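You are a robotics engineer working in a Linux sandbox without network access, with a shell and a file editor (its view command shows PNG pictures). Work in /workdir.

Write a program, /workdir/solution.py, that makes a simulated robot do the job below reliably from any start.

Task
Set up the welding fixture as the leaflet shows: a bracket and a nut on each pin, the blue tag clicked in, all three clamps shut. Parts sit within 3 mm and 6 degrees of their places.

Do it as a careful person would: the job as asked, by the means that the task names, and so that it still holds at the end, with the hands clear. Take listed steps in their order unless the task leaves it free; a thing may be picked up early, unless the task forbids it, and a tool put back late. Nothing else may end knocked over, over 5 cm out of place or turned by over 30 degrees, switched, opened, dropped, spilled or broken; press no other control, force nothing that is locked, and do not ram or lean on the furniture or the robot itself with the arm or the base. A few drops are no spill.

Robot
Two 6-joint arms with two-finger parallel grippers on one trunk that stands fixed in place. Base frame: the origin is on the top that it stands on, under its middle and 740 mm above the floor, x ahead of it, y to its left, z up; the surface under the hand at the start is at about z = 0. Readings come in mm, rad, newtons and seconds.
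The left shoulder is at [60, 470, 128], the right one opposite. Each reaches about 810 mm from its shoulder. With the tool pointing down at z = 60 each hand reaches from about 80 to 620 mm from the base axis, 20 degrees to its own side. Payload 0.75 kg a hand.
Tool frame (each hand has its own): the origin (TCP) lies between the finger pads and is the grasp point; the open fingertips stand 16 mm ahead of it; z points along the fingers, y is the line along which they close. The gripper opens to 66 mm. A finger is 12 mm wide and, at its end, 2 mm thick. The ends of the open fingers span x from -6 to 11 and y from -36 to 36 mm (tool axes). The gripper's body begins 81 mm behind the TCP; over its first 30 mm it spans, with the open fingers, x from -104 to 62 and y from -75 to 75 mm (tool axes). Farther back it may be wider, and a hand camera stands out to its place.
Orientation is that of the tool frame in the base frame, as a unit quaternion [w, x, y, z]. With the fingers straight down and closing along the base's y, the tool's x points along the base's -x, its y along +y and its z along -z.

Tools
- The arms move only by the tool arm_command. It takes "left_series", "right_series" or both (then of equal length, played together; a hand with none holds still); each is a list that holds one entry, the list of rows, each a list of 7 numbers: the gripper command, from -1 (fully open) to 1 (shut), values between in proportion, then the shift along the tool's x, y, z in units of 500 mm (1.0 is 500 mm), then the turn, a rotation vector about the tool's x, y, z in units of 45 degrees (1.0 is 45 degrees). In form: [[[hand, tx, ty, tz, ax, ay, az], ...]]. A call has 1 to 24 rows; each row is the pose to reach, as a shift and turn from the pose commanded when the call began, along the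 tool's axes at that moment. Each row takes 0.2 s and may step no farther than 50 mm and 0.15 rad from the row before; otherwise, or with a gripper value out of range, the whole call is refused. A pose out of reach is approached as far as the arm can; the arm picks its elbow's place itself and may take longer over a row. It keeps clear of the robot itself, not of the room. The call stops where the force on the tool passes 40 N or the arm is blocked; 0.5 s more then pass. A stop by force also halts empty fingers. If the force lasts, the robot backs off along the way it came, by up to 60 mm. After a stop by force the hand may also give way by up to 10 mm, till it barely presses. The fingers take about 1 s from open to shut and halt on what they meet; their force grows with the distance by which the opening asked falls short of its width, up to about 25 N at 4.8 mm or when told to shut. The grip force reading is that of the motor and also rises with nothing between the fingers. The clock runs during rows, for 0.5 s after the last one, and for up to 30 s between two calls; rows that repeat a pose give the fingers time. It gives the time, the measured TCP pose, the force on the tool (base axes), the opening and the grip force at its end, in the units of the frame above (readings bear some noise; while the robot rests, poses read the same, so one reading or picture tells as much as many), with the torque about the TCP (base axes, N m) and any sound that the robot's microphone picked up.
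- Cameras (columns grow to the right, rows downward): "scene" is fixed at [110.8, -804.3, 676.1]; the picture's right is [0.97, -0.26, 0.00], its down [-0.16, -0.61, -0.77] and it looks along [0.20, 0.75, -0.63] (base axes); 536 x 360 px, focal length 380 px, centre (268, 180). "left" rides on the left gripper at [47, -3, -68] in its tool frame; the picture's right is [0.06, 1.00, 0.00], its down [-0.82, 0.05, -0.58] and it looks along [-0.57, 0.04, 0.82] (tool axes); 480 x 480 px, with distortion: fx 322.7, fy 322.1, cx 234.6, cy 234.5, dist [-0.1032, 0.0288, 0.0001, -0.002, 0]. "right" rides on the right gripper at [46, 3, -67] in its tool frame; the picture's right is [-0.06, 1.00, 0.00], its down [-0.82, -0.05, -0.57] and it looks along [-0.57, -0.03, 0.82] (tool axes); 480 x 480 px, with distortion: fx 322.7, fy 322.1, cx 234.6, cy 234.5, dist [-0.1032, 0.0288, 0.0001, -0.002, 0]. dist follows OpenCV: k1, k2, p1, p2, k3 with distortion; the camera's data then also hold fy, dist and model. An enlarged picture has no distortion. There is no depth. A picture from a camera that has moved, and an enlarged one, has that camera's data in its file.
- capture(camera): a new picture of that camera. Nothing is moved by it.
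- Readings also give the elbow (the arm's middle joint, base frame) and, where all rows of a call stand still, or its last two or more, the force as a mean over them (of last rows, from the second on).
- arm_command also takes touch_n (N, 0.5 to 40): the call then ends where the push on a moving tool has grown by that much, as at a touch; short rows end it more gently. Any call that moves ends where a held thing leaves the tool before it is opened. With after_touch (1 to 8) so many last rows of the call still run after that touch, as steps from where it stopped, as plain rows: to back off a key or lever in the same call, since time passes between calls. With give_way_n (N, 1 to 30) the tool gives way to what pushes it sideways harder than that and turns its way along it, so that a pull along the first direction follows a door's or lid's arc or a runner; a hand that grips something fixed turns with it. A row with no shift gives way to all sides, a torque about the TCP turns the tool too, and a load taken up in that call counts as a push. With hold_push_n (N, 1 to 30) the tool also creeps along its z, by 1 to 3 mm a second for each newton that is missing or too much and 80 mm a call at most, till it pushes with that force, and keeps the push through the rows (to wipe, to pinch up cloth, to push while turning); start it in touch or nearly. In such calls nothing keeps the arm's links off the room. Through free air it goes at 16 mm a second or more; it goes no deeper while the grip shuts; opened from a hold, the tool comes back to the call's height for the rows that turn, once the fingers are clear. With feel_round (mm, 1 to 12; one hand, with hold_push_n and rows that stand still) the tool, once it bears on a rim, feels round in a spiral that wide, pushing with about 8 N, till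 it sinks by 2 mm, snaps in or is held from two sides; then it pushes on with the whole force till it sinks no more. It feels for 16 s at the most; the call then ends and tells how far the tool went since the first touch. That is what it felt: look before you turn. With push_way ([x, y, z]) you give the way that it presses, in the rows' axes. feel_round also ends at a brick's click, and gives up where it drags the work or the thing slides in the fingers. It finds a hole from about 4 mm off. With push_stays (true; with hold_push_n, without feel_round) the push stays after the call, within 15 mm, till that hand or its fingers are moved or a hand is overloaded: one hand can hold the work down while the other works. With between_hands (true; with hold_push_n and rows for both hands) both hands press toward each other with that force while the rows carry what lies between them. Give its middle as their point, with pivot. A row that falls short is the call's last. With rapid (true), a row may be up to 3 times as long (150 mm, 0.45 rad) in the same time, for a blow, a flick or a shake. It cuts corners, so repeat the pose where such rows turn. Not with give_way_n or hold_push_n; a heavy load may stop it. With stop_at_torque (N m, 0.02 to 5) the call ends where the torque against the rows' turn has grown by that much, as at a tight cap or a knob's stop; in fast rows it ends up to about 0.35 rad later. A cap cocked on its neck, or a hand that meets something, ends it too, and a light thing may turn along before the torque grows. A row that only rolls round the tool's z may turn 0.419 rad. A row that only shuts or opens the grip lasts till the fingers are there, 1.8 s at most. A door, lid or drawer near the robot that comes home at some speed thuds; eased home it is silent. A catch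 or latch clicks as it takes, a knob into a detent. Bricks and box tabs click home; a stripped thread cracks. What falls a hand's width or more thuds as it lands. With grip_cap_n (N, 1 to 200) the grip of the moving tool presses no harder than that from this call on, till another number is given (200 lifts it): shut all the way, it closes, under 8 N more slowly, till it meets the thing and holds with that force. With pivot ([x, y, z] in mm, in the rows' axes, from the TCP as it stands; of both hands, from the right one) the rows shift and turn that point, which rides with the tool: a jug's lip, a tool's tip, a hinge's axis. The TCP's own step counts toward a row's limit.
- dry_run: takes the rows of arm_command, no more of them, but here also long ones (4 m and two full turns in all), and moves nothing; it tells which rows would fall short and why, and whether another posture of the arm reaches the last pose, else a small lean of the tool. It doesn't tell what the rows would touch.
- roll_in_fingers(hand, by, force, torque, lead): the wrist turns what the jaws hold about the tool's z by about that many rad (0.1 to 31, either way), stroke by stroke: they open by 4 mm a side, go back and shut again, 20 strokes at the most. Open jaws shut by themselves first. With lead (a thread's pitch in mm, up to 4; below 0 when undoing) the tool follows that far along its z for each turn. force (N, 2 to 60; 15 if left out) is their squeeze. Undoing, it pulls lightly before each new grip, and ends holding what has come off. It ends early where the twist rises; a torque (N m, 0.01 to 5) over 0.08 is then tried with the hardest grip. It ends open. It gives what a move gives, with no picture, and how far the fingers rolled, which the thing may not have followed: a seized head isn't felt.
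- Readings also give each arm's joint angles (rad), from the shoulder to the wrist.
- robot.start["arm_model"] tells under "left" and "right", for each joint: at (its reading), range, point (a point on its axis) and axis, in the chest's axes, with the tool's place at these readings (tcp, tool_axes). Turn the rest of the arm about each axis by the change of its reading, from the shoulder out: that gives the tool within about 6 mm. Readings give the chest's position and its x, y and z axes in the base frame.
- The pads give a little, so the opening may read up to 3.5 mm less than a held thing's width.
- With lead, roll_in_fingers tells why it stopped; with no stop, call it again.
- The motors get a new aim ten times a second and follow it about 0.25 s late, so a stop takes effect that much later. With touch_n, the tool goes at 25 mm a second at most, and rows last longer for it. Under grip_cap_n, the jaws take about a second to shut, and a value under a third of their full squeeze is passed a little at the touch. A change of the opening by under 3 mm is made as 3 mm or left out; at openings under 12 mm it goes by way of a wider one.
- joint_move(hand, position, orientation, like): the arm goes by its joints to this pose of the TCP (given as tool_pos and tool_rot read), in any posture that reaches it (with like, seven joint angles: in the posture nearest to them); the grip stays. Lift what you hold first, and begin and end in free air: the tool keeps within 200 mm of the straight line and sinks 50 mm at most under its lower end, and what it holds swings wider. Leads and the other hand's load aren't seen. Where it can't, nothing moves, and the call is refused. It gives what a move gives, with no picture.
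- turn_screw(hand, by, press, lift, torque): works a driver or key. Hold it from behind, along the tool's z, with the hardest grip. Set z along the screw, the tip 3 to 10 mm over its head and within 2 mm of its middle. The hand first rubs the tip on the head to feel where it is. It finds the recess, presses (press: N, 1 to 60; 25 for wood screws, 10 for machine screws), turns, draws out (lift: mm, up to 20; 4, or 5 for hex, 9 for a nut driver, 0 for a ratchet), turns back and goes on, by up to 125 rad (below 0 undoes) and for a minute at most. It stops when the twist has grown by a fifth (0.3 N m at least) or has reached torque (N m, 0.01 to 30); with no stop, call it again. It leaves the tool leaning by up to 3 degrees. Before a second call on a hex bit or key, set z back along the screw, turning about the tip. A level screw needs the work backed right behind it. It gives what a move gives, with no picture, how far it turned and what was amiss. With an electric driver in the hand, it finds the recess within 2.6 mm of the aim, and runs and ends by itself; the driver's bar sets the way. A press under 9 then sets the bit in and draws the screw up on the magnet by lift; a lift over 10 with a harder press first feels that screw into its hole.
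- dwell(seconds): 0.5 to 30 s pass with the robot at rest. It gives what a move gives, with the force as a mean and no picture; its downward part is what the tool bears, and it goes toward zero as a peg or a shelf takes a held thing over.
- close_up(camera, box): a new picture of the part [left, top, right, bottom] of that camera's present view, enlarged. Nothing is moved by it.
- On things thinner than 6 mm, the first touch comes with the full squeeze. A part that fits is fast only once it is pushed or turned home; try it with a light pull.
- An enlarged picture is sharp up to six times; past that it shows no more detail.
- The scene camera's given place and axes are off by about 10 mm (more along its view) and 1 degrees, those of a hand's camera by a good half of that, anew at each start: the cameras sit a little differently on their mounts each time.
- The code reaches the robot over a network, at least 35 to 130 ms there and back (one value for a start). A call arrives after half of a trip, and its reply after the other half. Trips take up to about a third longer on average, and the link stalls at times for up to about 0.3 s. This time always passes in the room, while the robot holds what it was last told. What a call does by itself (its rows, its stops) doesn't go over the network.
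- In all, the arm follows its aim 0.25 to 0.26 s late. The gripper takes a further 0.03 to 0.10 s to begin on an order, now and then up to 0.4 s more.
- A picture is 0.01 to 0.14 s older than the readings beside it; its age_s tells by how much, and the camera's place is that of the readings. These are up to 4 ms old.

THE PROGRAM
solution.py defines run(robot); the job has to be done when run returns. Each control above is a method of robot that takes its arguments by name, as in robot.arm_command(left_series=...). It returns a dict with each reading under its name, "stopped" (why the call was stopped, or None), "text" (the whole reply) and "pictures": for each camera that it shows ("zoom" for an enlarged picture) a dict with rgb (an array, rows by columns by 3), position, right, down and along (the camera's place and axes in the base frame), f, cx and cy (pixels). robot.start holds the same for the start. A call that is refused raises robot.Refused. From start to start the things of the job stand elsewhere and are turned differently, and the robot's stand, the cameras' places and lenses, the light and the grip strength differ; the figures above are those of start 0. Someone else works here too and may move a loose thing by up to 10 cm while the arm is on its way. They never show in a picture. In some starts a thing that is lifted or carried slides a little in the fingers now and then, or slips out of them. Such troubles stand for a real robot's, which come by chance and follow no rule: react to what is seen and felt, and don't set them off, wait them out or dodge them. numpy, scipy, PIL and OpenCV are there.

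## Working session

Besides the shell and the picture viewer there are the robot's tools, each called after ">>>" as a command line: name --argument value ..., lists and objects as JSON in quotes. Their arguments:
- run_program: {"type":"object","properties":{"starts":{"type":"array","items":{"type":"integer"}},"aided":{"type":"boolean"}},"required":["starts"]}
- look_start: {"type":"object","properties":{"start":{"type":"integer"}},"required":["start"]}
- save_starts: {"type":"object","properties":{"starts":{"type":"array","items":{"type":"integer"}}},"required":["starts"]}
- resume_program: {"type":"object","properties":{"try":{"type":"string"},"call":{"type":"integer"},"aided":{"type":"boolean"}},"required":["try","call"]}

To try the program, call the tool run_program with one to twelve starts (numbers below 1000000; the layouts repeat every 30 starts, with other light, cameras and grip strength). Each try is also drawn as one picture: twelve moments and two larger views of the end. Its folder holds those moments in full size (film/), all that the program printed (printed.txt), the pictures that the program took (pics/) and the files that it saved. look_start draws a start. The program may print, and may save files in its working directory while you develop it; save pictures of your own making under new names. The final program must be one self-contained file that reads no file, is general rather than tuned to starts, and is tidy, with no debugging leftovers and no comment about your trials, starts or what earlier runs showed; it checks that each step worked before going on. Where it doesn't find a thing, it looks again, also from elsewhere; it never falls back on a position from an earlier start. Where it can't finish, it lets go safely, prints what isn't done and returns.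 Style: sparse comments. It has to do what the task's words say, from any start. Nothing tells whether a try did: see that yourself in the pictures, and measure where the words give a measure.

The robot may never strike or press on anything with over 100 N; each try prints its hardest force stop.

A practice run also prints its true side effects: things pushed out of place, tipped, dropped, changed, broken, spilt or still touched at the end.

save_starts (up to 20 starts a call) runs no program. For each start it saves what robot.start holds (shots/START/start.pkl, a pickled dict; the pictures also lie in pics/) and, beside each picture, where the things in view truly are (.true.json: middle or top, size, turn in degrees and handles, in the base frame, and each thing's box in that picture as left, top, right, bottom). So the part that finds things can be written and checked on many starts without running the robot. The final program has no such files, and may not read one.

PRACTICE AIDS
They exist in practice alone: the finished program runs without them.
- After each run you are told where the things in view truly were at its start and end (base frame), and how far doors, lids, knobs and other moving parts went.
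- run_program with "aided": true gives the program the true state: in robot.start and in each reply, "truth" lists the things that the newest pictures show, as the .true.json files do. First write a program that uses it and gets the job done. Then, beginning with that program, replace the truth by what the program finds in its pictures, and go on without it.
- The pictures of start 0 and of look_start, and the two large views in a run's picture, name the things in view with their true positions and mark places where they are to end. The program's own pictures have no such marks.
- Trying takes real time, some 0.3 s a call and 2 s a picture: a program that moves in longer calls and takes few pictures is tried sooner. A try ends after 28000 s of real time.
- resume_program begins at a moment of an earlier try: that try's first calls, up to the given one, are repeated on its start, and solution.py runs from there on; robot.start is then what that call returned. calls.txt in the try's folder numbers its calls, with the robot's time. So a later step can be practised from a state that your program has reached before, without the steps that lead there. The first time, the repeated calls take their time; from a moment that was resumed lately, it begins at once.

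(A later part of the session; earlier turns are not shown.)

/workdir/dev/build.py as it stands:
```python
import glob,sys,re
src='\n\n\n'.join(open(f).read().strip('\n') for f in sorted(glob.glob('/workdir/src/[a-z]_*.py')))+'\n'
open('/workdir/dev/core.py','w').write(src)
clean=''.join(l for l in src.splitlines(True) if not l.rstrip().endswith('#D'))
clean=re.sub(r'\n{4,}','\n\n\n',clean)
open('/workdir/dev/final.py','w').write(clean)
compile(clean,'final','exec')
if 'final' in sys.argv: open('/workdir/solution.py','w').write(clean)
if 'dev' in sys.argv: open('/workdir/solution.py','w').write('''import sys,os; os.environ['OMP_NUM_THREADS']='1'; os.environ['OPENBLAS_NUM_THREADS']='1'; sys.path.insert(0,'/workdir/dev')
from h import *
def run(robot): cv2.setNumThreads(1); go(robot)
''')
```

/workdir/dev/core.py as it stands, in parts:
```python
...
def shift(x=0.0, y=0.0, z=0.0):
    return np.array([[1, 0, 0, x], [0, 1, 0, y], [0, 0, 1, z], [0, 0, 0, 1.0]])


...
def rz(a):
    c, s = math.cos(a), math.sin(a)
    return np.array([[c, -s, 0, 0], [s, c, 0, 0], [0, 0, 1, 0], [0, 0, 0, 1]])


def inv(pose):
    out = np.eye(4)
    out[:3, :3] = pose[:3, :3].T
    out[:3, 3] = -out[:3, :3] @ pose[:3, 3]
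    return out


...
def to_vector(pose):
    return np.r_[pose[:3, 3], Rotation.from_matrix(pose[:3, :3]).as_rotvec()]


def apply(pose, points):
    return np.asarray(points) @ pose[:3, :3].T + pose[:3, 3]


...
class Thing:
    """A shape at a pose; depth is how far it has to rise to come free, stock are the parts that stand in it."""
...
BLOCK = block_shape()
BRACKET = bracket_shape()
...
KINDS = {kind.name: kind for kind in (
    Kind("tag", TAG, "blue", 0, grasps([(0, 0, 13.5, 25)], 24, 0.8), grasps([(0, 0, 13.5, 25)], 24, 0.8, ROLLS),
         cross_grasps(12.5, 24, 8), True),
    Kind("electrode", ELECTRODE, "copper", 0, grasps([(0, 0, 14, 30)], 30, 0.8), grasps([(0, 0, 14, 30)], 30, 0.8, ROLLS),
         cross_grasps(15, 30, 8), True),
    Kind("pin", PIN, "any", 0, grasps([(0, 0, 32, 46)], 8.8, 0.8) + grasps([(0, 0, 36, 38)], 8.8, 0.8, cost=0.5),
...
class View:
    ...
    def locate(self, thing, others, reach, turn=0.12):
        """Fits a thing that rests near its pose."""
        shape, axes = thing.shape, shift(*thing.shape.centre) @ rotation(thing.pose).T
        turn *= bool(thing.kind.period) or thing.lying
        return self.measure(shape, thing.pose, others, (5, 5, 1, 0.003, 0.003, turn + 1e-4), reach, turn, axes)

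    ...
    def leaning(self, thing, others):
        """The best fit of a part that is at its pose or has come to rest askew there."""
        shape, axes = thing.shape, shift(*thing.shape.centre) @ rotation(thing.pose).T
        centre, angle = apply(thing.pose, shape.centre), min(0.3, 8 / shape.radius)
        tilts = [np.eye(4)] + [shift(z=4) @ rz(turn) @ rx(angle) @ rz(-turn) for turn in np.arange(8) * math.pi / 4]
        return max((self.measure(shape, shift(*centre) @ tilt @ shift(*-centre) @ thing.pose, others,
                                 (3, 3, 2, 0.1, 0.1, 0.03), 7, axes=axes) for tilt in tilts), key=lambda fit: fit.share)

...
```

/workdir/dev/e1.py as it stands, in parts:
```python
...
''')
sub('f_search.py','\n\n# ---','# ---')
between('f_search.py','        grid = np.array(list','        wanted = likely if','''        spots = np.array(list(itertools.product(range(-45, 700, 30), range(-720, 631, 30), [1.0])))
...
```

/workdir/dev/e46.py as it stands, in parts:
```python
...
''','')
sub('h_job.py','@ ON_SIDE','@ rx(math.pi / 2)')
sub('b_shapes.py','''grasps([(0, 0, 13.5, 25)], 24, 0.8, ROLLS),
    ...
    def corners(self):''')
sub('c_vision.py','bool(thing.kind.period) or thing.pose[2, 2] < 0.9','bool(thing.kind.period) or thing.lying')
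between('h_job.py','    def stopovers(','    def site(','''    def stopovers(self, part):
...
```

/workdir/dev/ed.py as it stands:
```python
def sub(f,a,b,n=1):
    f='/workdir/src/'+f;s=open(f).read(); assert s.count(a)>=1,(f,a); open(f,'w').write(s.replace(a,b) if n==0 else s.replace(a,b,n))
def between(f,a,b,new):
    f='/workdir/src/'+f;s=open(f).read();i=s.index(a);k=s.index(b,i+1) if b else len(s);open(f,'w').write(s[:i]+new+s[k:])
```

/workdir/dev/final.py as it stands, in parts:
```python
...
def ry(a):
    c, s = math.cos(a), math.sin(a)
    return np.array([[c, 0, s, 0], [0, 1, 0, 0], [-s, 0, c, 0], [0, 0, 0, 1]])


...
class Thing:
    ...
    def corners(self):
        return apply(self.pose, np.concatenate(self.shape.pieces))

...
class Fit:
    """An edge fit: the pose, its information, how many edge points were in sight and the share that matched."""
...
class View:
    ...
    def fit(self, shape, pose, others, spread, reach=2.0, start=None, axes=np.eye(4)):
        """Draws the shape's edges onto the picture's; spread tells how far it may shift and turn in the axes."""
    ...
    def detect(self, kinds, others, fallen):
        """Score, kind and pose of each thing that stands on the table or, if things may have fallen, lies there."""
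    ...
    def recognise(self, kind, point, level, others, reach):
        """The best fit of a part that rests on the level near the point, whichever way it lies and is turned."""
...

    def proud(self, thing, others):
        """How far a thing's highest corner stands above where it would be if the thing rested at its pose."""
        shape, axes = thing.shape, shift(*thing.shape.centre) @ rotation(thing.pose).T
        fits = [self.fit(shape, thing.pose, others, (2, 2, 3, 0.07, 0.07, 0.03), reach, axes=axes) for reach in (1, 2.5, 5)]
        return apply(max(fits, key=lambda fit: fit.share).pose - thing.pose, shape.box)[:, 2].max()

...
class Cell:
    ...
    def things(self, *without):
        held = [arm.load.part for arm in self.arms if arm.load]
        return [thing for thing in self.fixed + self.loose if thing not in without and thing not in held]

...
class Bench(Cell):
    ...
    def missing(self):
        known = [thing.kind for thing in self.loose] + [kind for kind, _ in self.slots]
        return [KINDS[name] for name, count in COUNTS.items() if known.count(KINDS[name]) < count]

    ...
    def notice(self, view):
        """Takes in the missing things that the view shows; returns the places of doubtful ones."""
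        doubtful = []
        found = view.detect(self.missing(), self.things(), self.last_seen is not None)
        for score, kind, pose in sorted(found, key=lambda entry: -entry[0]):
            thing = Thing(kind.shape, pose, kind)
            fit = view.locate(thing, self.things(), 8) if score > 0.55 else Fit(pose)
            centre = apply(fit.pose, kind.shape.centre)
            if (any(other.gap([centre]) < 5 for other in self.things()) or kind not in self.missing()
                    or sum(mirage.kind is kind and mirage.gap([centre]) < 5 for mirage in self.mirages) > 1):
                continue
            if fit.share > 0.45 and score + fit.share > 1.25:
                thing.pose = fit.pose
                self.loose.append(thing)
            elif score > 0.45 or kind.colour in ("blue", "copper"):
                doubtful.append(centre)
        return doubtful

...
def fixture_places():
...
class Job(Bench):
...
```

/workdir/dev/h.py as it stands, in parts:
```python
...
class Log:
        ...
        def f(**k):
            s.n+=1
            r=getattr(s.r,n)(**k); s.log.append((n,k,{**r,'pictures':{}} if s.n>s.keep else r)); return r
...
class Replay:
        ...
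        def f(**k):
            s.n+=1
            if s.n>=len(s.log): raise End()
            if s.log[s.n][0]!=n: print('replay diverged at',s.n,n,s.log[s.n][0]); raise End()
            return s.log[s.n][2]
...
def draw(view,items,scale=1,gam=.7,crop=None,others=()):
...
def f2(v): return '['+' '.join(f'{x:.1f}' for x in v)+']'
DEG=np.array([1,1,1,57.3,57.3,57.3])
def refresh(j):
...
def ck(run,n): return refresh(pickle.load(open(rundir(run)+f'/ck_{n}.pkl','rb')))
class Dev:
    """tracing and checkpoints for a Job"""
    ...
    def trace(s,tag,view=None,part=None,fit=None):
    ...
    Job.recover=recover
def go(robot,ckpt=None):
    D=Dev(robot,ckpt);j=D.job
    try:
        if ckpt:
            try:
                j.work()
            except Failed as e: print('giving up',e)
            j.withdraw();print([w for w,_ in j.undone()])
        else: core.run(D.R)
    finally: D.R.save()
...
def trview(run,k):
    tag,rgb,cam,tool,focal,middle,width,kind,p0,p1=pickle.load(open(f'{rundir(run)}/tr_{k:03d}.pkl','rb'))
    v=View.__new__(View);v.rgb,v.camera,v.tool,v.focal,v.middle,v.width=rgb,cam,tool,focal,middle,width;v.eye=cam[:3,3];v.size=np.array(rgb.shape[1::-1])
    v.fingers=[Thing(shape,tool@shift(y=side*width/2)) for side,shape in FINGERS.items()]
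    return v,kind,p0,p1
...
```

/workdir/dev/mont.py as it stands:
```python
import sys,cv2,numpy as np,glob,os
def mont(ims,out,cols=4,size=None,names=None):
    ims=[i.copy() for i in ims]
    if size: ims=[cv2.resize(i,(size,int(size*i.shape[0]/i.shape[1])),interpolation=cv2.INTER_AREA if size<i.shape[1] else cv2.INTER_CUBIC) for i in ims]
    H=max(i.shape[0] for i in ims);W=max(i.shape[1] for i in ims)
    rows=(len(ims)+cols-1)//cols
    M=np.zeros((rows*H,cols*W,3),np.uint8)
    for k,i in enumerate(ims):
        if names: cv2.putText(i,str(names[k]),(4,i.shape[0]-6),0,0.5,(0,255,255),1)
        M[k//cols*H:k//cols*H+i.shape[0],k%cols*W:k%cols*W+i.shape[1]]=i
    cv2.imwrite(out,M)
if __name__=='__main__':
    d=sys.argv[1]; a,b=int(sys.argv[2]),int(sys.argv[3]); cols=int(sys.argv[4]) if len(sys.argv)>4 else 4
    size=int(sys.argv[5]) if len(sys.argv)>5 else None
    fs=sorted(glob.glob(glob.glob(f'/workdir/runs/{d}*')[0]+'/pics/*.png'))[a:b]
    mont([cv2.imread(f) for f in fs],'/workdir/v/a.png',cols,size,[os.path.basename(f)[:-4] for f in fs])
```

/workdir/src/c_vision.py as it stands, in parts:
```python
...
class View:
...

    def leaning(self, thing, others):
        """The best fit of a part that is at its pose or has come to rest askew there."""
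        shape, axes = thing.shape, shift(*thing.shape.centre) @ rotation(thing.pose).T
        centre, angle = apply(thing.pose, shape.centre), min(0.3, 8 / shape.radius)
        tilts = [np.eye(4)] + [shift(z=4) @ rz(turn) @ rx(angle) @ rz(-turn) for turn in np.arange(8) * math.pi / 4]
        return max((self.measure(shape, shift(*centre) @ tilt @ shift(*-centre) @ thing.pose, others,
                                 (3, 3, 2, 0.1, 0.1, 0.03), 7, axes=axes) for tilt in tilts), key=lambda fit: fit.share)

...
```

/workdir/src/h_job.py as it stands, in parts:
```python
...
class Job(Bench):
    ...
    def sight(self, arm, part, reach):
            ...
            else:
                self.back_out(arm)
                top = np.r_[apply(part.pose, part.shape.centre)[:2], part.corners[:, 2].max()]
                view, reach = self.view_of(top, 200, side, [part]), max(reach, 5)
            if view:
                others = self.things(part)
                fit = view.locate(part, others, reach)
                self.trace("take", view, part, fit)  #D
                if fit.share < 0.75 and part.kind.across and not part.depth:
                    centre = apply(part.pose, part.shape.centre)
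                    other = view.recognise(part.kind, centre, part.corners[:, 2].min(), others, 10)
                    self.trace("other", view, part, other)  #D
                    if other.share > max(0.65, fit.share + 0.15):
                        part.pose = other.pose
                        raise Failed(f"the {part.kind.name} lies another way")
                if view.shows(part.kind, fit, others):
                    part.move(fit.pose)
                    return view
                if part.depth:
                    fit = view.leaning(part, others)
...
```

View /workdir/v/a.png

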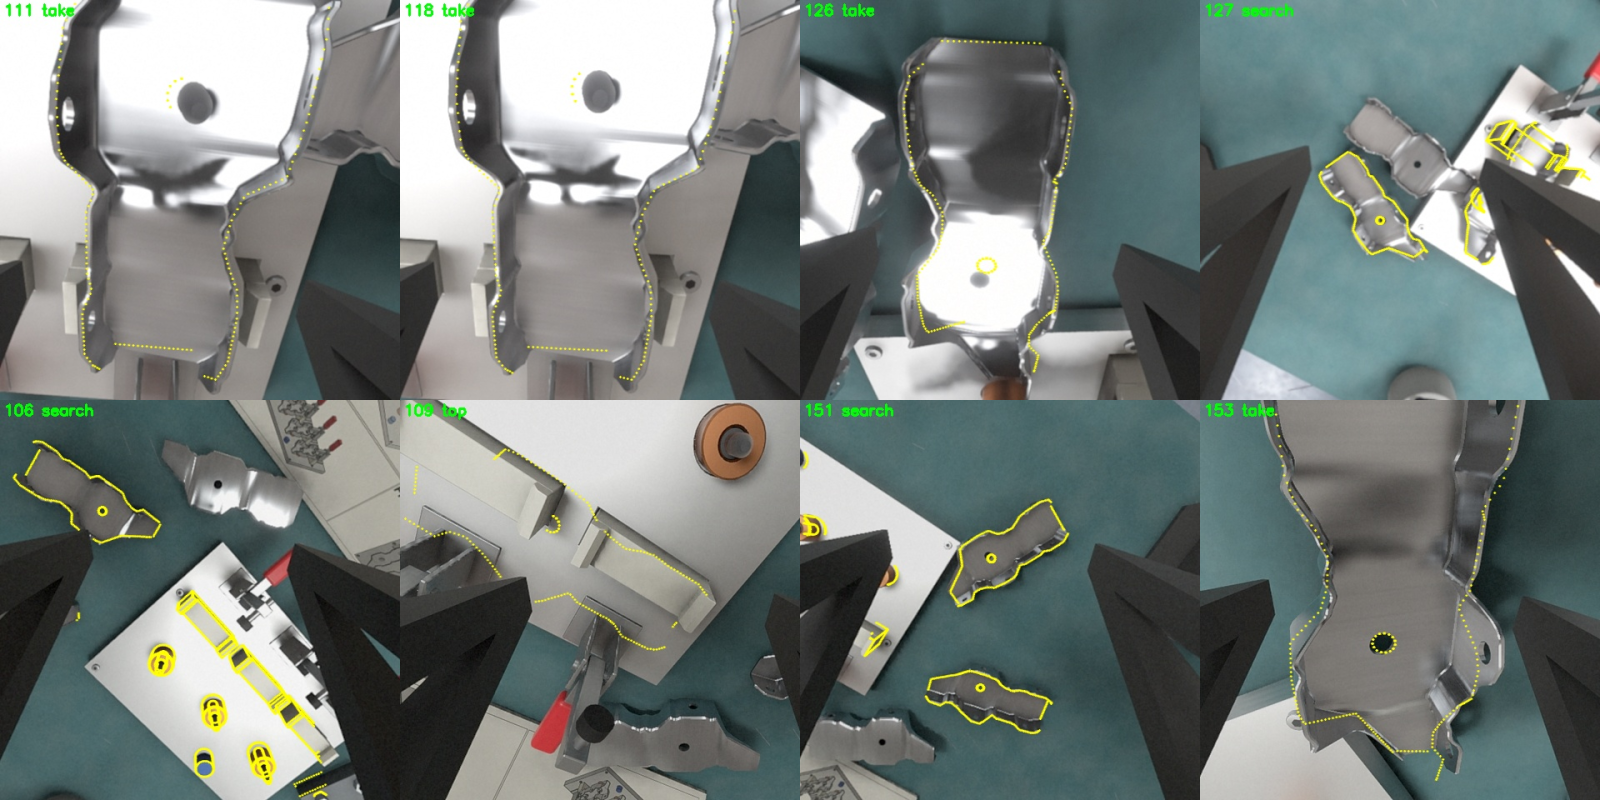

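```bash
cd /workdir/dev; python3 - <<'EOF'
from h import *
ims=[]
for r,ks in ((100,(126,128,130)),(104,(152,153,154,155))):
  for k in ks:
    v,kind,p0,p1=trview(f'062_start{r}',k)
    t=Thing(BRACKET,p0,KINDS['bracket']);t0=time.time()
    a=v.locate(t,[],10);f=v.leaning(t,[]);g=v.leaning(Thing(BRACKET,f.pose,KINDS['bracket']),[])
    print(r,k,'%.2f %.2f %.2f'%(a.share,f.share,g.share),f.count,f2(to_vector(inv(p0)@f.pose)*DEG),f2(to_vector(inv(p0)@g.pose)*DEG),'low %.1f %.1f'%(apply(f.pose,t.kind.cloud)[:,2].min(),apply(g.pose,t.kind.cloud)[:,2].min()),'%.1fs'%(time.time()-t0))
    ims.append(draw(v,[(BRACKET,f.pose,(0,255,255))]))
mont(ims,'/workdir/v/a.png',4,400)
# false alarms on ordinary takes
import re
out=[]
for run in sorted(glob.glob('/workdir/runs/061_*')+glob.glob('/workdir/runs/059_*')):
    run=os.path.basename(run)
    for m in re.finditer(r'#(\d+) take (\w+) . \[.*\] (\d+) ([\d.]+)',open(f'/workdir/runs/{run}/trace.txt').read()):
        if float(m[4])<0.75 and m[2]!='holder':
            v,kind,p0,p1=trview(run,int(m[1]));K=KINDS[kind]
            if apply(p0,K.cloud)[:,2].min()>3: continue
            t=Thing(K.shape,p0,K);a=v.locate(t,[],10);f=v.leaning(t,[])
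            out.append((round(f.share-float(m[4]),2),run,m[1],kind,m[4],round(f.share,2),f.count,f2(to_vector(inv(p0)@f.pose)*DEG)))
print(len(out))
for o in sorted(out)[::-1][:12]: print(*o)
EOF
```

```text
100 126 0.47 0.66 0.82 264 [4.3 -3.3 7.1 -1.1 -5.8 0.2] [0.1 -3.6 11.8 0.2 -8.9 -0.1] low -3.0 -3.2 1.4s
100 128 0.50 0.62 0.60 239 [3.1 4.3 6.3 3.1 -4.7 0.4] [2.8 4.4 7.0 4.3 -5.0 0.4] low -2.6 -2.8 1.3s
100 130 0.47 0.54 0.59 264 [-0.3 0.3 3.0 3.8 2.1 -0.8] [4.8 -3.3 7.8 -0.7 1.2 -1.0] low -0.1 6.0 1.4s
104 152 0.54 0.63 0.85 226 [2.2 -4.4 6.4 -8.1 -1.3 -0.1] [1.2 -5.9 11.2 -16.1 -0.4 0.1] low 0.3 1.9 1.4s
104 153 0.61 0.66 0.82 225 [-0.9 -2.1 3.0 -7.2 -1.5 0.4] [-4.1 -2.0 8.5 -16.5 -1.8 1.7] low -2.2 -1.4 1.3s
104 154 0.59 0.84 0.91 193 [-5.7 -1.8 5.8 -11.9 -0.3 1.4] [-5.4 -1.9 9.2 -14.4 -1.8 1.7] low -0.5 0.3 1.2s
104 155 0.53 0.79 0.91 180 [0.8 -0.3 5.2 -11.0 -0.3 2.4] [1.1 -0.4 9.1 -15.3 -1.9 3.4] low -0.4 0.2 1.1s
17
0.51 061_start147 6 tag 0.00 0.51 99 [3.1 -0.7 3.7 -12.6 -10.7 -0.1]
0.22 061_start147 12 tag 0.67 0.89 65 [-0.3 0.0 -2.6 3.5 2.9 0.1]
0.2 059_start135 88 bracket 0.51 0.71 216 [1.3 1.2 6.2 -10.1 -0.9 -1.4]
0.18 061_start147 8 tag 0.63 0.81 63 [1.1 2.1 -3.1 4.5 0.4 0.0]
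0.17 059_start124 77 block 0.63 0.8 194 [1.0 0.3 0.0 1.5 -1.8 -0.1]
0.15 061_start145 66 block 0.08 0.23 260 [-0.3 10.4 5.6 8.1 0.1 -2.7]
0.11 061_start145 69 block 0.56 0.67 226 [-0.2 2.8 -4.5 3.7 6.4 -0.0]
0.1 061_start141 69 block 0.59 0.69 226 [-0.6 0.4 -5.0 3.5 7.0 0.2]
0.02 059_start130 97 bracket 0.02 0.04 226 [1.1 0.2 5.0 0.5 -4.1 -0.1]
0.01 059_start134 98 bracket 0.05 0.06 231 [1.1 5.2 5.4 5.1 -2.0 -0.2]
0.01 059_start128 80 block 0.01 0.02 198 [-0.0 -0.1 0.0 -0.3 0.3 0.1]
0.01 059_start124 74 block 0.15 0.16 275 [-0.0 -4.9 -0.1 0.2 0.2 0.6]
```

View /workdir/v/a.png

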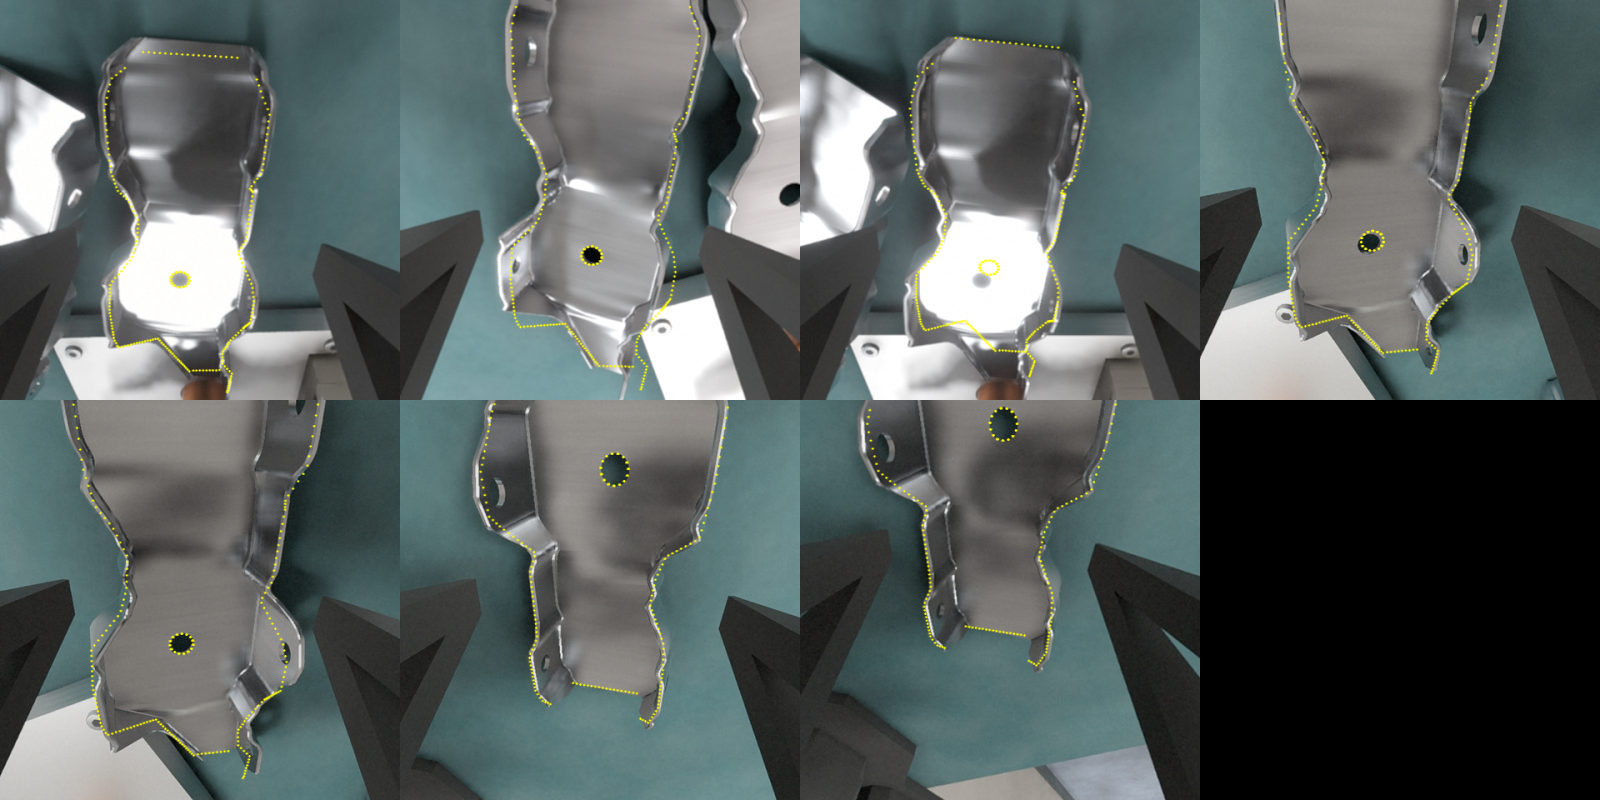

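```bash
cd /workdir/dev; python3 - <<'EOF'
from ed import *
sub('c_vision.py','''    def leaning(self, thing, others):
        """The best fit of a part that is at its pose or has come to rest askew there."""''','''    def leaning(self, thing, others, rise=8):
        """The best fit of a part that is at its pose or has come to rest askew there, one side raised by about rise."""''')
sub('c_vision.py','min(0.3, 8 / shape.radius)','min(0.3, rise / shape.radius)')
sub('c_vision.py','[shift(z=4) @ rz(turn)','[shift(z=rise / 2) @ rz(turn)')
EOF
python3 build.py; python3 - <<'EOF'
from h import *
print(BRACKET.radius,BLOCK.radius)
for r,ks in ((100,(126,128,130)),(104,(152,153,154,155))):
  for k in ks:
    v,kind,p0,p1=trview(f'062_start{r}',k)
    t=Thing(BRACKET,p0,KINDS['bracket']);t0=time.time()
    for rise in (14,18,22):
      f=v.leaning(t,[],rise);g=v.leaning(Thing(BRACKET,f.pose,KINDS['bracket']),[])
      print(r,k,rise,'%.2f %.2f'%(f.share,g.share),f2(to_vector(inv(p0)@g.pose)*DEG),'low %.1f %.1f'%(apply(f.pose,t.kind.cloud)[:,2].min(),apply(g.pose,t.kind.cloud)[:,2].min()))
EOF
```

```text
90.42019962375664 46.032407062850844
100 126 14 0.79 0.86 [-0.5 -3.4 12.9 0.6 -7.1 -1.0] low -4.7 1.0
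100 126 18 0.81 0.88 [-0.6 -3.4 13.1 0.2 -7.1 -0.9] low -2.4 1.1
100 126 22 0.82 0.84 [-0.9 -3.4 14.0 2.1 -6.1 -0.9] low -3.4 3.3
100 128 14 0.72 0.82 [-0.3 4.8 11.7 17.5 0.7 -2.8] low -1.8 1.6
100 128 18 0.69 0.81 [-0.8 4.8 12.7 18.4 0.5 -3.0] low -0.5 2.2
100 128 22 0.76 0.81 [-1.3 4.5 13.3 18.5 0.6 -3.3] low 2.3 2.7
100 130 14 0.65 0.67 [0.3 -3.3 12.5 1.1 -4.2 -1.3] low -6.3 5.1
100 130 18 0.63 0.82 [0.2 -3.7 13.3 2.1 -7.3 -2.9] low -8.3 0.3
100 130 22 0.64 0.80 [0.4 -3.6 12.9 -0.5 -7.7 -2.4] low -2.7 -0.3
104 152 14 0.85 0.87 [0.4 -6.0 12.4 -16.6 -0.1 0.3] low 1.4 2.9
104 152 18 0.85 0.85 [0.3 -6.0 12.5 -16.4 -0.1 0.3] low 2.0 3.1
104 152 22 0.84 0.86 [0.2 -6.0 12.6 -16.5 -0.1 0.3] low 2.1 3.2
104 153 14 0.70 0.84 [-5.7 -2.2 10.8 -16.8 -1.0 2.1] low -3.5 1.5
104 153 18 0.72 0.84 [-5.9 -2.2 11.0 -16.9 -0.9 2.2] low -3.9 1.8
104 153 22 0.75 0.84 [-6.2 -2.3 11.4 -17.1 -0.9 2.1] low -2.8 2.0
104 154 14 0.89 0.92 [-5.5 -1.9 8.5 -14.0 -1.5 1.6] low 0.1 0.1
104 154 18 0.88 0.90 [-5.6 -2.0 8.3 -15.1 -1.3 1.9] low 0.1 -0.2
104 154 22 0.89 0.90 [-5.3 -1.9 10.1 -14.5 -1.9 2.4] low 0.3 1.2
104 155 14 0.87 0.93 [1.2 -0.4 10.2 -16.4 -2.4 3.6] low 0.3 0.2
104 155 18 0.88 0.94 [1.2 -0.4 10.2 -16.3 -2.4 3.6] low 0.3 0.2
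104 155 22 0.92 0.92 [1.2 -0.3 10.2 -16.0 -2.4 3.6] low 0.4 0.3
```

```bash
cd /workdir/dev; python3 - <<'EOF'
from ed import *
sub('c_vision.py','''    def proud(self''','''    def reconsider(self, part, others):
        """The best fit of a part that may have fallen over or, if it is a long one, lean on something."""
        kind, fits = part.kind, []
        if kind.across:
            fits.append(self.recognise(kind, apply(part.pose, part.shape.centre), part.corners[:, 2].min(), others, 10))
        if kind.grasps and part.shape.radius > 40:
            fits.append(self.leaning(Thing(part.shape, self.leaning(part, others, 18).pose), others))
        return max([Fit(part.pose)] + [fit for fit in fits if fit.count > 55], key=lambda fit: fit.share)

    def proud(self''')
sub('h_job.py','''                if fit.share < 0.75 and part.kind.across and not part.depth:
                    centre = apply(part.pose, part.shape.centre)
                    other = view.recognise(part.kind, centre, part.corners[:, 2].min(), others, 10)
''','''                if fit.share < 0.75 and not part.depth:
                    other = view.reconsider(part, others)
''')
EOF
python3 build.py; python3 names.py final.py; grep "ckpt step" ../runs/062_start100/trace.txt | awk '$1>470 && $1<560'; grep "ckpt step" ../runs/062_start104/trace.txt | awk '$1>780 && $1<820'
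python3 - <<'EOF'
from h import *
j=ck('062_start100',618)
print([(t.kind and t.kind.name) for t in j.fixed])
j.loose=[t for t in j.loose if not (t.kind.name=='bracket' and t.pose[2,3]<10)];j.fixed=[t for t in j.fixed if not t.kind]
for k in (127,129):
    v,_,_,_=trview('062_start100',k)
    for s,kind,pose in v.detect([KINDS['bracket']],j.things(),True):
        t=Thing(kind.shape,pose,kind);f=v.locate(t,j.things(),8);g=v.reconsider(Thing(kind.shape,f.pose,kind),j.things())
        print(k,round(s,2),pose[:3,3],f.share,f.count,g.share,f2(to_vector(inv(f.pose)@g.pose)*DEG))
EOF
```

```text
unused globals ['__doc__', 'run']
attrs never read []
attrs never set []
long lines [] lines 2052
471 ckpt step
485 ckpt step
494 ckpt step
533 ckpt step
791 ckpt step
805 ckpt step
809 ckpt step
819 ckpt step
[None, None, None, None, None, None, None, None, None, None, None, None, None]
127 0.76 [ -9.13 197.57   0.  ] 0.7385892116182573 241 0.7635658914728682 [-0.9 -0.2 10.2 2.9 -7.2 -0.6]
127 0.79 [-100.59  198.28    0.  ] 0.4701492537313433 268 0.7056603773584905 [0.1 4.3 14.1 14.8 -3.1 -2.1]
129 0.75 [ -4.43 197.26   0.  ] 0.5601659751037344 241 0.7441860465116279 [-0.6 -3.1 8.8 1.8 -6.5 -2.6]
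129 0.79 [-99.43 198.77   0.  ] 0.45353159851301117 269 0.7164179104477612 [1.1 1.9 8.8 16.7 -1.8 -2.9]
129 0.4 [-394.31  184.15    0.  ] 0.07279693486590039 261 0.11153846153846154 [1.9 -5.0 10.7 -12.9 -2.3 0.1]
129 0.37 [-397.25   47.97    0.  ] 0.009615384615384616 208 0.03773584905660377 [1.8 2.9 16.1 12.0 -10.2 -0.0]
129 0.4 [-394.78  183.62    0.  ] 0.05747126436781609 261 0.10810810810810811 [1.0 -3.7 13.2 -15.1 -0.5 0.2]
```

```bash
cd /workdir/dev; python3 - <<'EOF'
from ed import *
sub('f_search.py','''        doubtful = []
        found = view.detect(self.missing(), self.things(), self.last_seen is not None)
        for score, kind, pose in sorted(found, key=lambda entry: -entry[0]):
            thing = Thing(kind.shape, pose, kind)
            fit = view.locate(thing, self.things(), 8) if score > 0.55 else Fit(pose)
''','''        doubtful, fallen = [], self.last_seen is not None
        for score, kind, pose in sorted(view.detect(self.missing(), self.things(), fallen), key=lambda entry: -entry[0]):
            thing = Thing(kind.shape, pose, kind)
            fit = view.locate(thing, self.things(), 8) if score > 0.55 else Fit(pose)
            if fallen and 0.3 < fit.share < 0.5:
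                other = view.reconsider(Thing(kind.shape, fit.pose, kind), self.things())
                fit = other if other.share > 0.65 else fit
''')
s=open('h.py').read()
s=s.replace("def go(robot,ckpt=None):\n    D=Dev(robot,ckpt);j=D.job\n","def unskip(j):\n    new=fixture_places()\n    for p in new: p.part=next((o.part for o in j.places if o.kind is p.kind and np.abs(o.nominal-p.nominal).max()<4),None)\n    j.places=new;j.loose+=[t for t in j.fixed if t.kind];j.fixed=[t for t in j.fixed if not t.kind];refresh(j)\ndef go(robot,ckpt=None,prep=None):\n    D=Dev(robot,ckpt);j=D.job\n    if prep: prep(j)\n")
open('h.py','w').write(s)
EOF
python3 build.py; python3 names.py final.py; cat > ../solution.py <<'EOF'
import sys,os; os.environ['OMP_NUM_THREADS']='1'; os.environ['OPENBLAS_NUM_THREADS']='1'; sys.path.insert(0,'/workdir/dev')
from h import *
def prep(j):
    unskip(j);j.places=[p for p in j.places if p.kind.name!='nut'];j.levers_=j.levers;Job.shut=lambda j,l:setattr(l,'pose',shift(*l.pose[:3,3])@ry(-math.pi/2));Job.review=lambda j:setattr(j,'reviewed',True)
def run(robot): cv2.setNumThreads(1); go(robot,('062_start100',533),prep)
EOF
```

```text
unused globals ['__doc__', 'run']
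attrs never read []
attrs never set []
long lines [] lines 2054
```

>>> resume_program --try "062_start100" --call 533

```text
start 100: the program ran to its end; ended at 1301 s after 217 calls; force stops 0; side effects: none; picture: runs/063_start100/film.png
truly, at the start (base frame, mm): copper electrode middle [87.0, -75.0, 15.0], turned -171.0 degrees; black locating pin middle [248.0, -243.0, 31.0], turned -103.0 degrees; white rest block middle [95.0, -250.0, 21.0], turned 11.0 degrees; bracket blank middle [167.0, 311.0, 17.0], turned -107.0 degrees; weld nut middle [256.0, -208.0, 24.0], turned -103.0 degrees; copper electrode middle [524.0, -201.0, 15.0], turned 155.0 degrees; black locating pin middle [307.0, -256.0, 31.0], turned -103.0 degrees; white rest block middle [359.0, -511.0, 21.0], turned 49.0 degrees; bracket blank middle [289.0, 296.0, 17.0], turned -98.0 degrees; weld nut middle [315.0, -221.0, 24.0], turned -103.0 degrees; copper electrode middle [372.0, -377.0, 15.0], turned -92.0 degrees; black locating pin middle [366.0, -269.0, 31.0], turned -103.0 degrees; white rest block middle [555.0, -304.0, 21.0], turned 108.0 degrees; bracket blank middle [491.0, 348.0, 17.0], turned 135.0 degrees; weld nut middle [373.0, -234.0, 24.0], turned -103.0 degrees; blue data tag middle [497.0, 45.0, 13.0], turned 21.0 degrees
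truly, at the end (base frame, mm): white rest block middle [370.0, 99.0, 29.0], turned -90.0 degrees; bracket blank middle [309.0, -1.0, 55.0], turned 179.0 degrees; weld nut middle [256.0, -209.0, 24.0], turned -103.0 degrees; copper electrode middle [295.0, 1.0, 23.0], turned -175.0 degrees; black locating pin middle [295.0, 0.0, 35.0], turned -90.0 degrees; white rest block middle [370.0, -99.0, 29.0], turned -90.0 degrees; bracket blank middle [310.0, -98.0, 55.0], turned 179.0 degrees; weld nut middle [314.0, -222.0, 24.0], turned -103.0 degrees; black locating pin middle [295.0, -99.0, 35.0], turned -75.0 degrees; white rest block middle [370.0, -1.0, 29.0], turned 90.0 degrees; bracket blank middle [309.0, 99.0, 55.0], turned 180.0 degrees; weld nut middle [372.0, -235.0, 24.0], turned -103.0 degrees; blue data tag middle [233.0, -50.0, 21.0], turned 21.0 degrees; pin and nut holder middle [310.0, -239.0, 13.0], turned -103.0 degrees; left red clamp middle [454.0, 100.0, 79.0], turned to 90.0 degrees (shut 0.0, open 90.0); right red clamp middle [454.0, -100.0, 79.0], turned to 90.0 degrees (shut 0.0, open 90.0)
truly, parts that move: left red clamp turns from 0 (shut) to 90 (open) degrees: 90 at the start, 90 to 90 on the way, 90 at the end; right red clamp turns from 0 (shut) to 90 (open) degrees: 90 at the start, 90 to 90 on the way, 90 at the end; middle red clamp turns from 0 (shut) to 90 (open) degrees: 90 at the start, 90 to 90 on the way, 90 at the end
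568 trouble: the bracket is not in its place
579 trouble: the bracket is not in the fingers
613 trouble: the bracket is not in its place
649 trouble: the bracket lies another way
702 trouble: the bracket lies another way
717 trouble: stopped in row 10 (left hand): the held thing left the tool; the commanded pose is now the measured one
[]
```

```bash
cd /workdir/dev; python3 build.py final; python3 names.py final.py; cmp final.py ../solution.py && echo same; grep -n "#D\|print(\|trace\|open(\|pickle\|import" ../solution.py; sed -n 1,215p ../solution.py
```

```text
unused globals ['__doc__', 'run']
attrs never read []
attrs never set []
long lines [] lines 2054
same
6:import collections
7:import copy
8:import functools
9:import itertools
10:import math
11:import re
13:import cv2
14:import numpy as np
15:from scipy.spatial import ConvexHull
16:from scipy.spatial.transform import Rotation
2027:                print("trouble:", error)
2039:                print("trouble:", error)
2048:        print("Giving up:", error)
2052:        print("Not done: " + ", ".join(f"{count} x {what}" for what, count in left.items()))
2054:        print("The fixture is set up.")
"""Sets up the welding fixture: tag, electrodes, pins, rest blocks, brackets, nuts, clamps.

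Lengths are in mm, angles in rad, poses are 4 x 4 matrices. The working frame lies on the
table under the plate's middle pocket, with x toward the clamps and z up.
"""
import collections
import copy
import functools
import itertools
import math
import re

import cv2
import numpy as np
from scipy.spatial import ConvexHull
from scipy.spatial.transform import Rotation


class Failed(Exception):
    """A step did not work."""


# ---------------------------------------------------------------- poses

def shift(x=0.0, y=0.0, z=0.0):
    return np.array([[1, 0, 0, x], [0, 1, 0, y], [0, 0, 1, z], [0, 0, 0, 1.0]])


def rx(a):
    c, s = math.cos(a), math.sin(a)
    return np.array([[1, 0, 0, 0], [0, c, -s, 0], [0, s, c, 0], [0, 0, 0, 1]])


def ry(a):
    c, s = math.cos(a), math.sin(a)
    return np.array([[c, 0, s, 0], [0, 1, 0, 0], [-s, 0, c, 0], [0, 0, 0, 1]])


def rz(a):
    c, s = math.cos(a), math.sin(a)
    return np.array([[c, -s, 0, 0], [s, c, 0, 0], [0, 0, 1, 0], [0, 0, 0, 1]])


def inv(pose):
    out = np.eye(4)
    out[:3, :3] = pose[:3, :3].T
    out[:3, 3] = -out[:3, :3] @ pose[:3, 3]
    return out


def rotation(pose):
    return shift(*-pose[:3, 3]) @ pose


def from_vector(v):
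    out = shift(*v[:3])
    out[:3, :3] = cv2.Rodrigues(np.array(v[3:], float))[0]
    return out


def to_vector(pose):
    return np.r_[pose[:3, 3], Rotation.from_matrix(pose[:3, :3]).as_rotvec()]


def apply(pose, points):
    return np.asarray(points) @ pose[:3, :3].T + pose[:3, 3]


def norm(v):
    return np.linalg.norm(v, axis=-1)


def apart(a, b):
    return norm(a[:2, 3] - b[:2, 3])


def heading(pose):
    return math.atan2(pose[1, 0], pose[0, 0])


def pointing_down(yaw=0.0, pitch=0.0, roll=0.0):
    """Tool axes; a positive pitch swings the fingers toward the heading yaw."""
    return rz(yaw) @ ry(-pitch) @ rx(roll) @ np.diag([-1.0, 1, -1, 1])


# ---------------------------------------------------------------- arm kinematics, from the shoulder

ELBOW, FOREARM, HAND = np.array([59.55, 0, 300]), 300.0, 199.7
UPPER_ARM, ELBOW_BEND = norm(ELBOW), math.atan2(ELBOW[0], ELBOW[2])
LOWEST = np.array([-2.9, -1.7, 0.50, -2.9, 0.30, -2.95])
HIGHEST = np.array([2.9, 1.18, 3.02, 2.9, 2.14, 2.95])
MASSES = ((0, 0.79, (20.7, 0, 226)), (1, 0.73, (187, 0, 0)), (2, 0.115, (47, 0, 10)), (3, 0.84, (108, 0, 18)))


def links(q):
    upper = rz(q[0]) @ ry(q[1])
    fore = upper @ shift(*ELBOW) @ ry(q[2] - math.pi / 2)
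    wrist = fore @ rx(q[3]) @ shift(FOREARM) @ ry(q[4])
    return upper, fore, wrist, wrist @ rx(q[5])


def forward(q):
    return links(q)[3] @ shift(HAND) @ ry(math.pi / 2)


def inverse(pose):
    wrist = pose[:3, 3] - HAND * pose[:3, 2]
    out = math.hypot(wrist[0], wrist[1])
    span = math.hypot(out, wrist[2])
    if not 20 < span < UPPER_ARM + FOREARM:
        return None
    at_shoulder = math.acos((UPPER_ARM ** 2 + span ** 2 - FOREARM ** 2) / (2 * UPPER_ARM * span))
    at_elbow = math.acos((UPPER_ARM ** 2 + FOREARM ** 2 - span ** 2) / (2 * UPPER_ARM * FOREARM))
    q = [math.atan2(wrist[1], wrist[0]), math.atan2(out, wrist[2]) - at_shoulder - ELBOW_BEND,
         math.pi - at_elbow + ELBOW_BEND]
    w = (rz(q[0]) @ ry(q[1] + q[2] - math.pi / 2)).T @ pose @ ry(-math.pi / 2)
    return np.array(q + [math.atan2(w[1, 0], -w[2, 0]), math.acos(np.clip(w[0, 0], -1, 1)),
                         math.atan2(w[0, 1], w[0, 2])])


def weight_torques(q):
    """Torque of the arm's own weight (N m) at the shoulder and the elbow."""
    frames = links(q)
    outward = np.array([math.cos(q[0]), math.sin(q[0]), 0])
    torques = np.zeros(6)
    for link, mass, centre in MASSES:
        for joint in (1, 2)[:link + 1]:
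            torques[joint] += 0.00981 * mass * (apply(frames[link], centre) - frames[joint - 1][:3, 3]) @ outward
    return torques


# ---------------------------------------------------------------- shapes

ROOMY = 20.0


def box(x0, x1, y0, y1, z0, z1):
    return list(itertools.product((x0, x1), (y0, y1), (z0, z1)))


def ring(radius, z, x=0.0, y=0.0, sides=48):
    a = np.linspace(0, 2 * math.pi, sides + 1)
    return np.c_[x + radius * np.cos(a), y + radius * np.sin(a), np.full(sides + 1, z)]


def drum(radius, z0, z1, top_radius=None, sides=16):
    return np.r_[ring(radius, z0, sides=sides), ring(top_radius or radius, z1, sides=sides)]


def puck(radius, height):
    return np.r_[drum(radius, 1, height - 1), drum(radius - 1, 0, height)]


def frame(x0, x1, y0, y1, z):
    return [(x0, y0, z), (x1, y0, z), (x1, y1, z), (x0, y1, z), (x0, y0, z)]


def sample_line(line, step):
    line = np.array(line, float)
    along = np.r_[0, np.cumsum(norm(np.diff(line, axis=0)))]
    count = max(1, round(along[-1] / step))
    at = (np.arange(count) + 0.5) * along[-1] / count
    i = np.searchsorted(along, at) - 1
    tangents = (line[i + 1] - line[i]) / (along[i + 1] - along[i])[:, None]
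    return line[i] + tangents * (at - along[i])[:, None], tangents


class Shape:
    """Convex pieces, and the edges that a camera sees of them.

    rims are edges of recesses, seen well only from across; barrels (r0, z0, r1, z1) add outlines.
    """

    def __init__(self, pieces, lines=(), rims=(), barrels=(), step=2.0, slack=0.25):
        self.pieces = [np.array(piece, float) for piece in pieces]
        self.hulls = [ConvexHull(piece) for piece in self.pieces]
        planes = [np.unique(hull.equations.round(4) + 0.0, axis=0) for hull in self.hulls]
        self.planes = np.concatenate(planes)
        self.starts = np.cumsum([0] + [len(p) for p in planes[:-1]])
        corners = np.concatenate(self.pieces)
        self.low, self.high = corners.min(0), corners.max(0)
        self.centre, self.radius = (self.low + self.high) / 2, norm(self.high - self.low) / 2
        self.box = np.array(list(itertools.product(*zip(self.low, self.high))))
        self.barrels, self.step, self.slack = barrels, step, slack
        self.lines = [sample_line(line, step) for line in lines]
        self.rims = [sample_line(rim, step / 2) for rim in rims]

    def cloud(self, step):
        """Points on the surface, closer together along its sharp edges."""
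        faces, creases = [], []
        for hull in self.hulls:
            for corners, normal, neighbours in zip(hull.points[hull.simplices], hull.equations[:, :3], hull.neighbors):
                n = math.ceil(2 * norm(corners - np.roll(corners, 1, 0)).max() / step)
                mix = np.array([(i, j, n - i - j) for i in range(n + 1) for j in range(n + 1 - i)])
                sharp = ((mix == 0) & (hull.equations[neighbours, :3] @ normal < 0.8)).any(1)
                faces.append(mix @ corners / n)
                creases.append(faces[-1][sharp])
        corners = np.concatenate([hull.points[hull.vertices] for hull in self.hulls])
        return np.r_[thin_out(corners, step / 4), thin_out(np.concatenate(creases), step / 2),
                     thin_out(np.concatenate(faces), step)]

    def edges(self, eye):
        parts = list(self.lines)
        for points, tangents in self.rims:
            sight = eye - points
            across = (np.cross([0, 0, 1], tangents) * sight).sum(1) > 0.08 * norm(sight)
            parts.append((points[across], tangents[across]))
        for r0, z0, r1, z1 in self.barrels:
            grazing = (r0 + (r1 - r0) * (eye[2] - z0) / (z1 - z0)) / norm(eye[:2])
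            for side in (-1, 1) if abs(grazing) < 0.7 else ():
                turn = rz(math.atan2(eye[1], eye[0]) + side * math.acos(grazing))
                parts.append(sample_line(apply(turn, [(r0, 0, z0), (r1, 0, z1)]), self.step))
        return [np.concatenate(column) for column in zip(*parts)]
```

```bash
cd /workdir; wc -l solution.py; cmp solution.py dev/final.py && echo same; grep -n "open(\|pickle\|#D\|truth" solution.py | head; head -40 solution.py
```

```text
2054 solution.py
same
"""Sets up the welding fixture: tag, electrodes, pins, rest blocks, brackets, nuts, clamps.

Lengths are in mm, angles in rad, poses are 4 x 4 matrices. The working frame lies on the
table under the plate's middle pocket, with x toward the clamps and z up.
"""
import collections
import copy
import functools
import itertools
import math
import re

import cv2
import numpy as np
from scipy.spatial import ConvexHull
from scipy.spatial.transform import Rotation


class Failed(Exception):
    """A step did not work."""


# ---------------------------------------------------------------- poses

def shift(x=0.0, y=0.0, z=0.0):
    return np.array([[1, 0, 0, x], [0, 1, 0, y], [0, 0, 1, z], [0, 0, 0, 1.0]])


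def rx(a):
    c, s = math.cos(a), math.sin(a)
    return np.array([[1, 0, 0, 0], [0, c, -s, 0], [0, s, c, 0], [0, 0, 0, 1]])


def ry(a):
    c, s = math.cos(a), math.sin(a)
    return np.array([[c, 0, s, 0], [0, 1, 0, 0], [-s, 0, c, 0], [0, 0, 0, 1]])


def rz(a):
    c, s = math.cos(a), math.sin(a)
```

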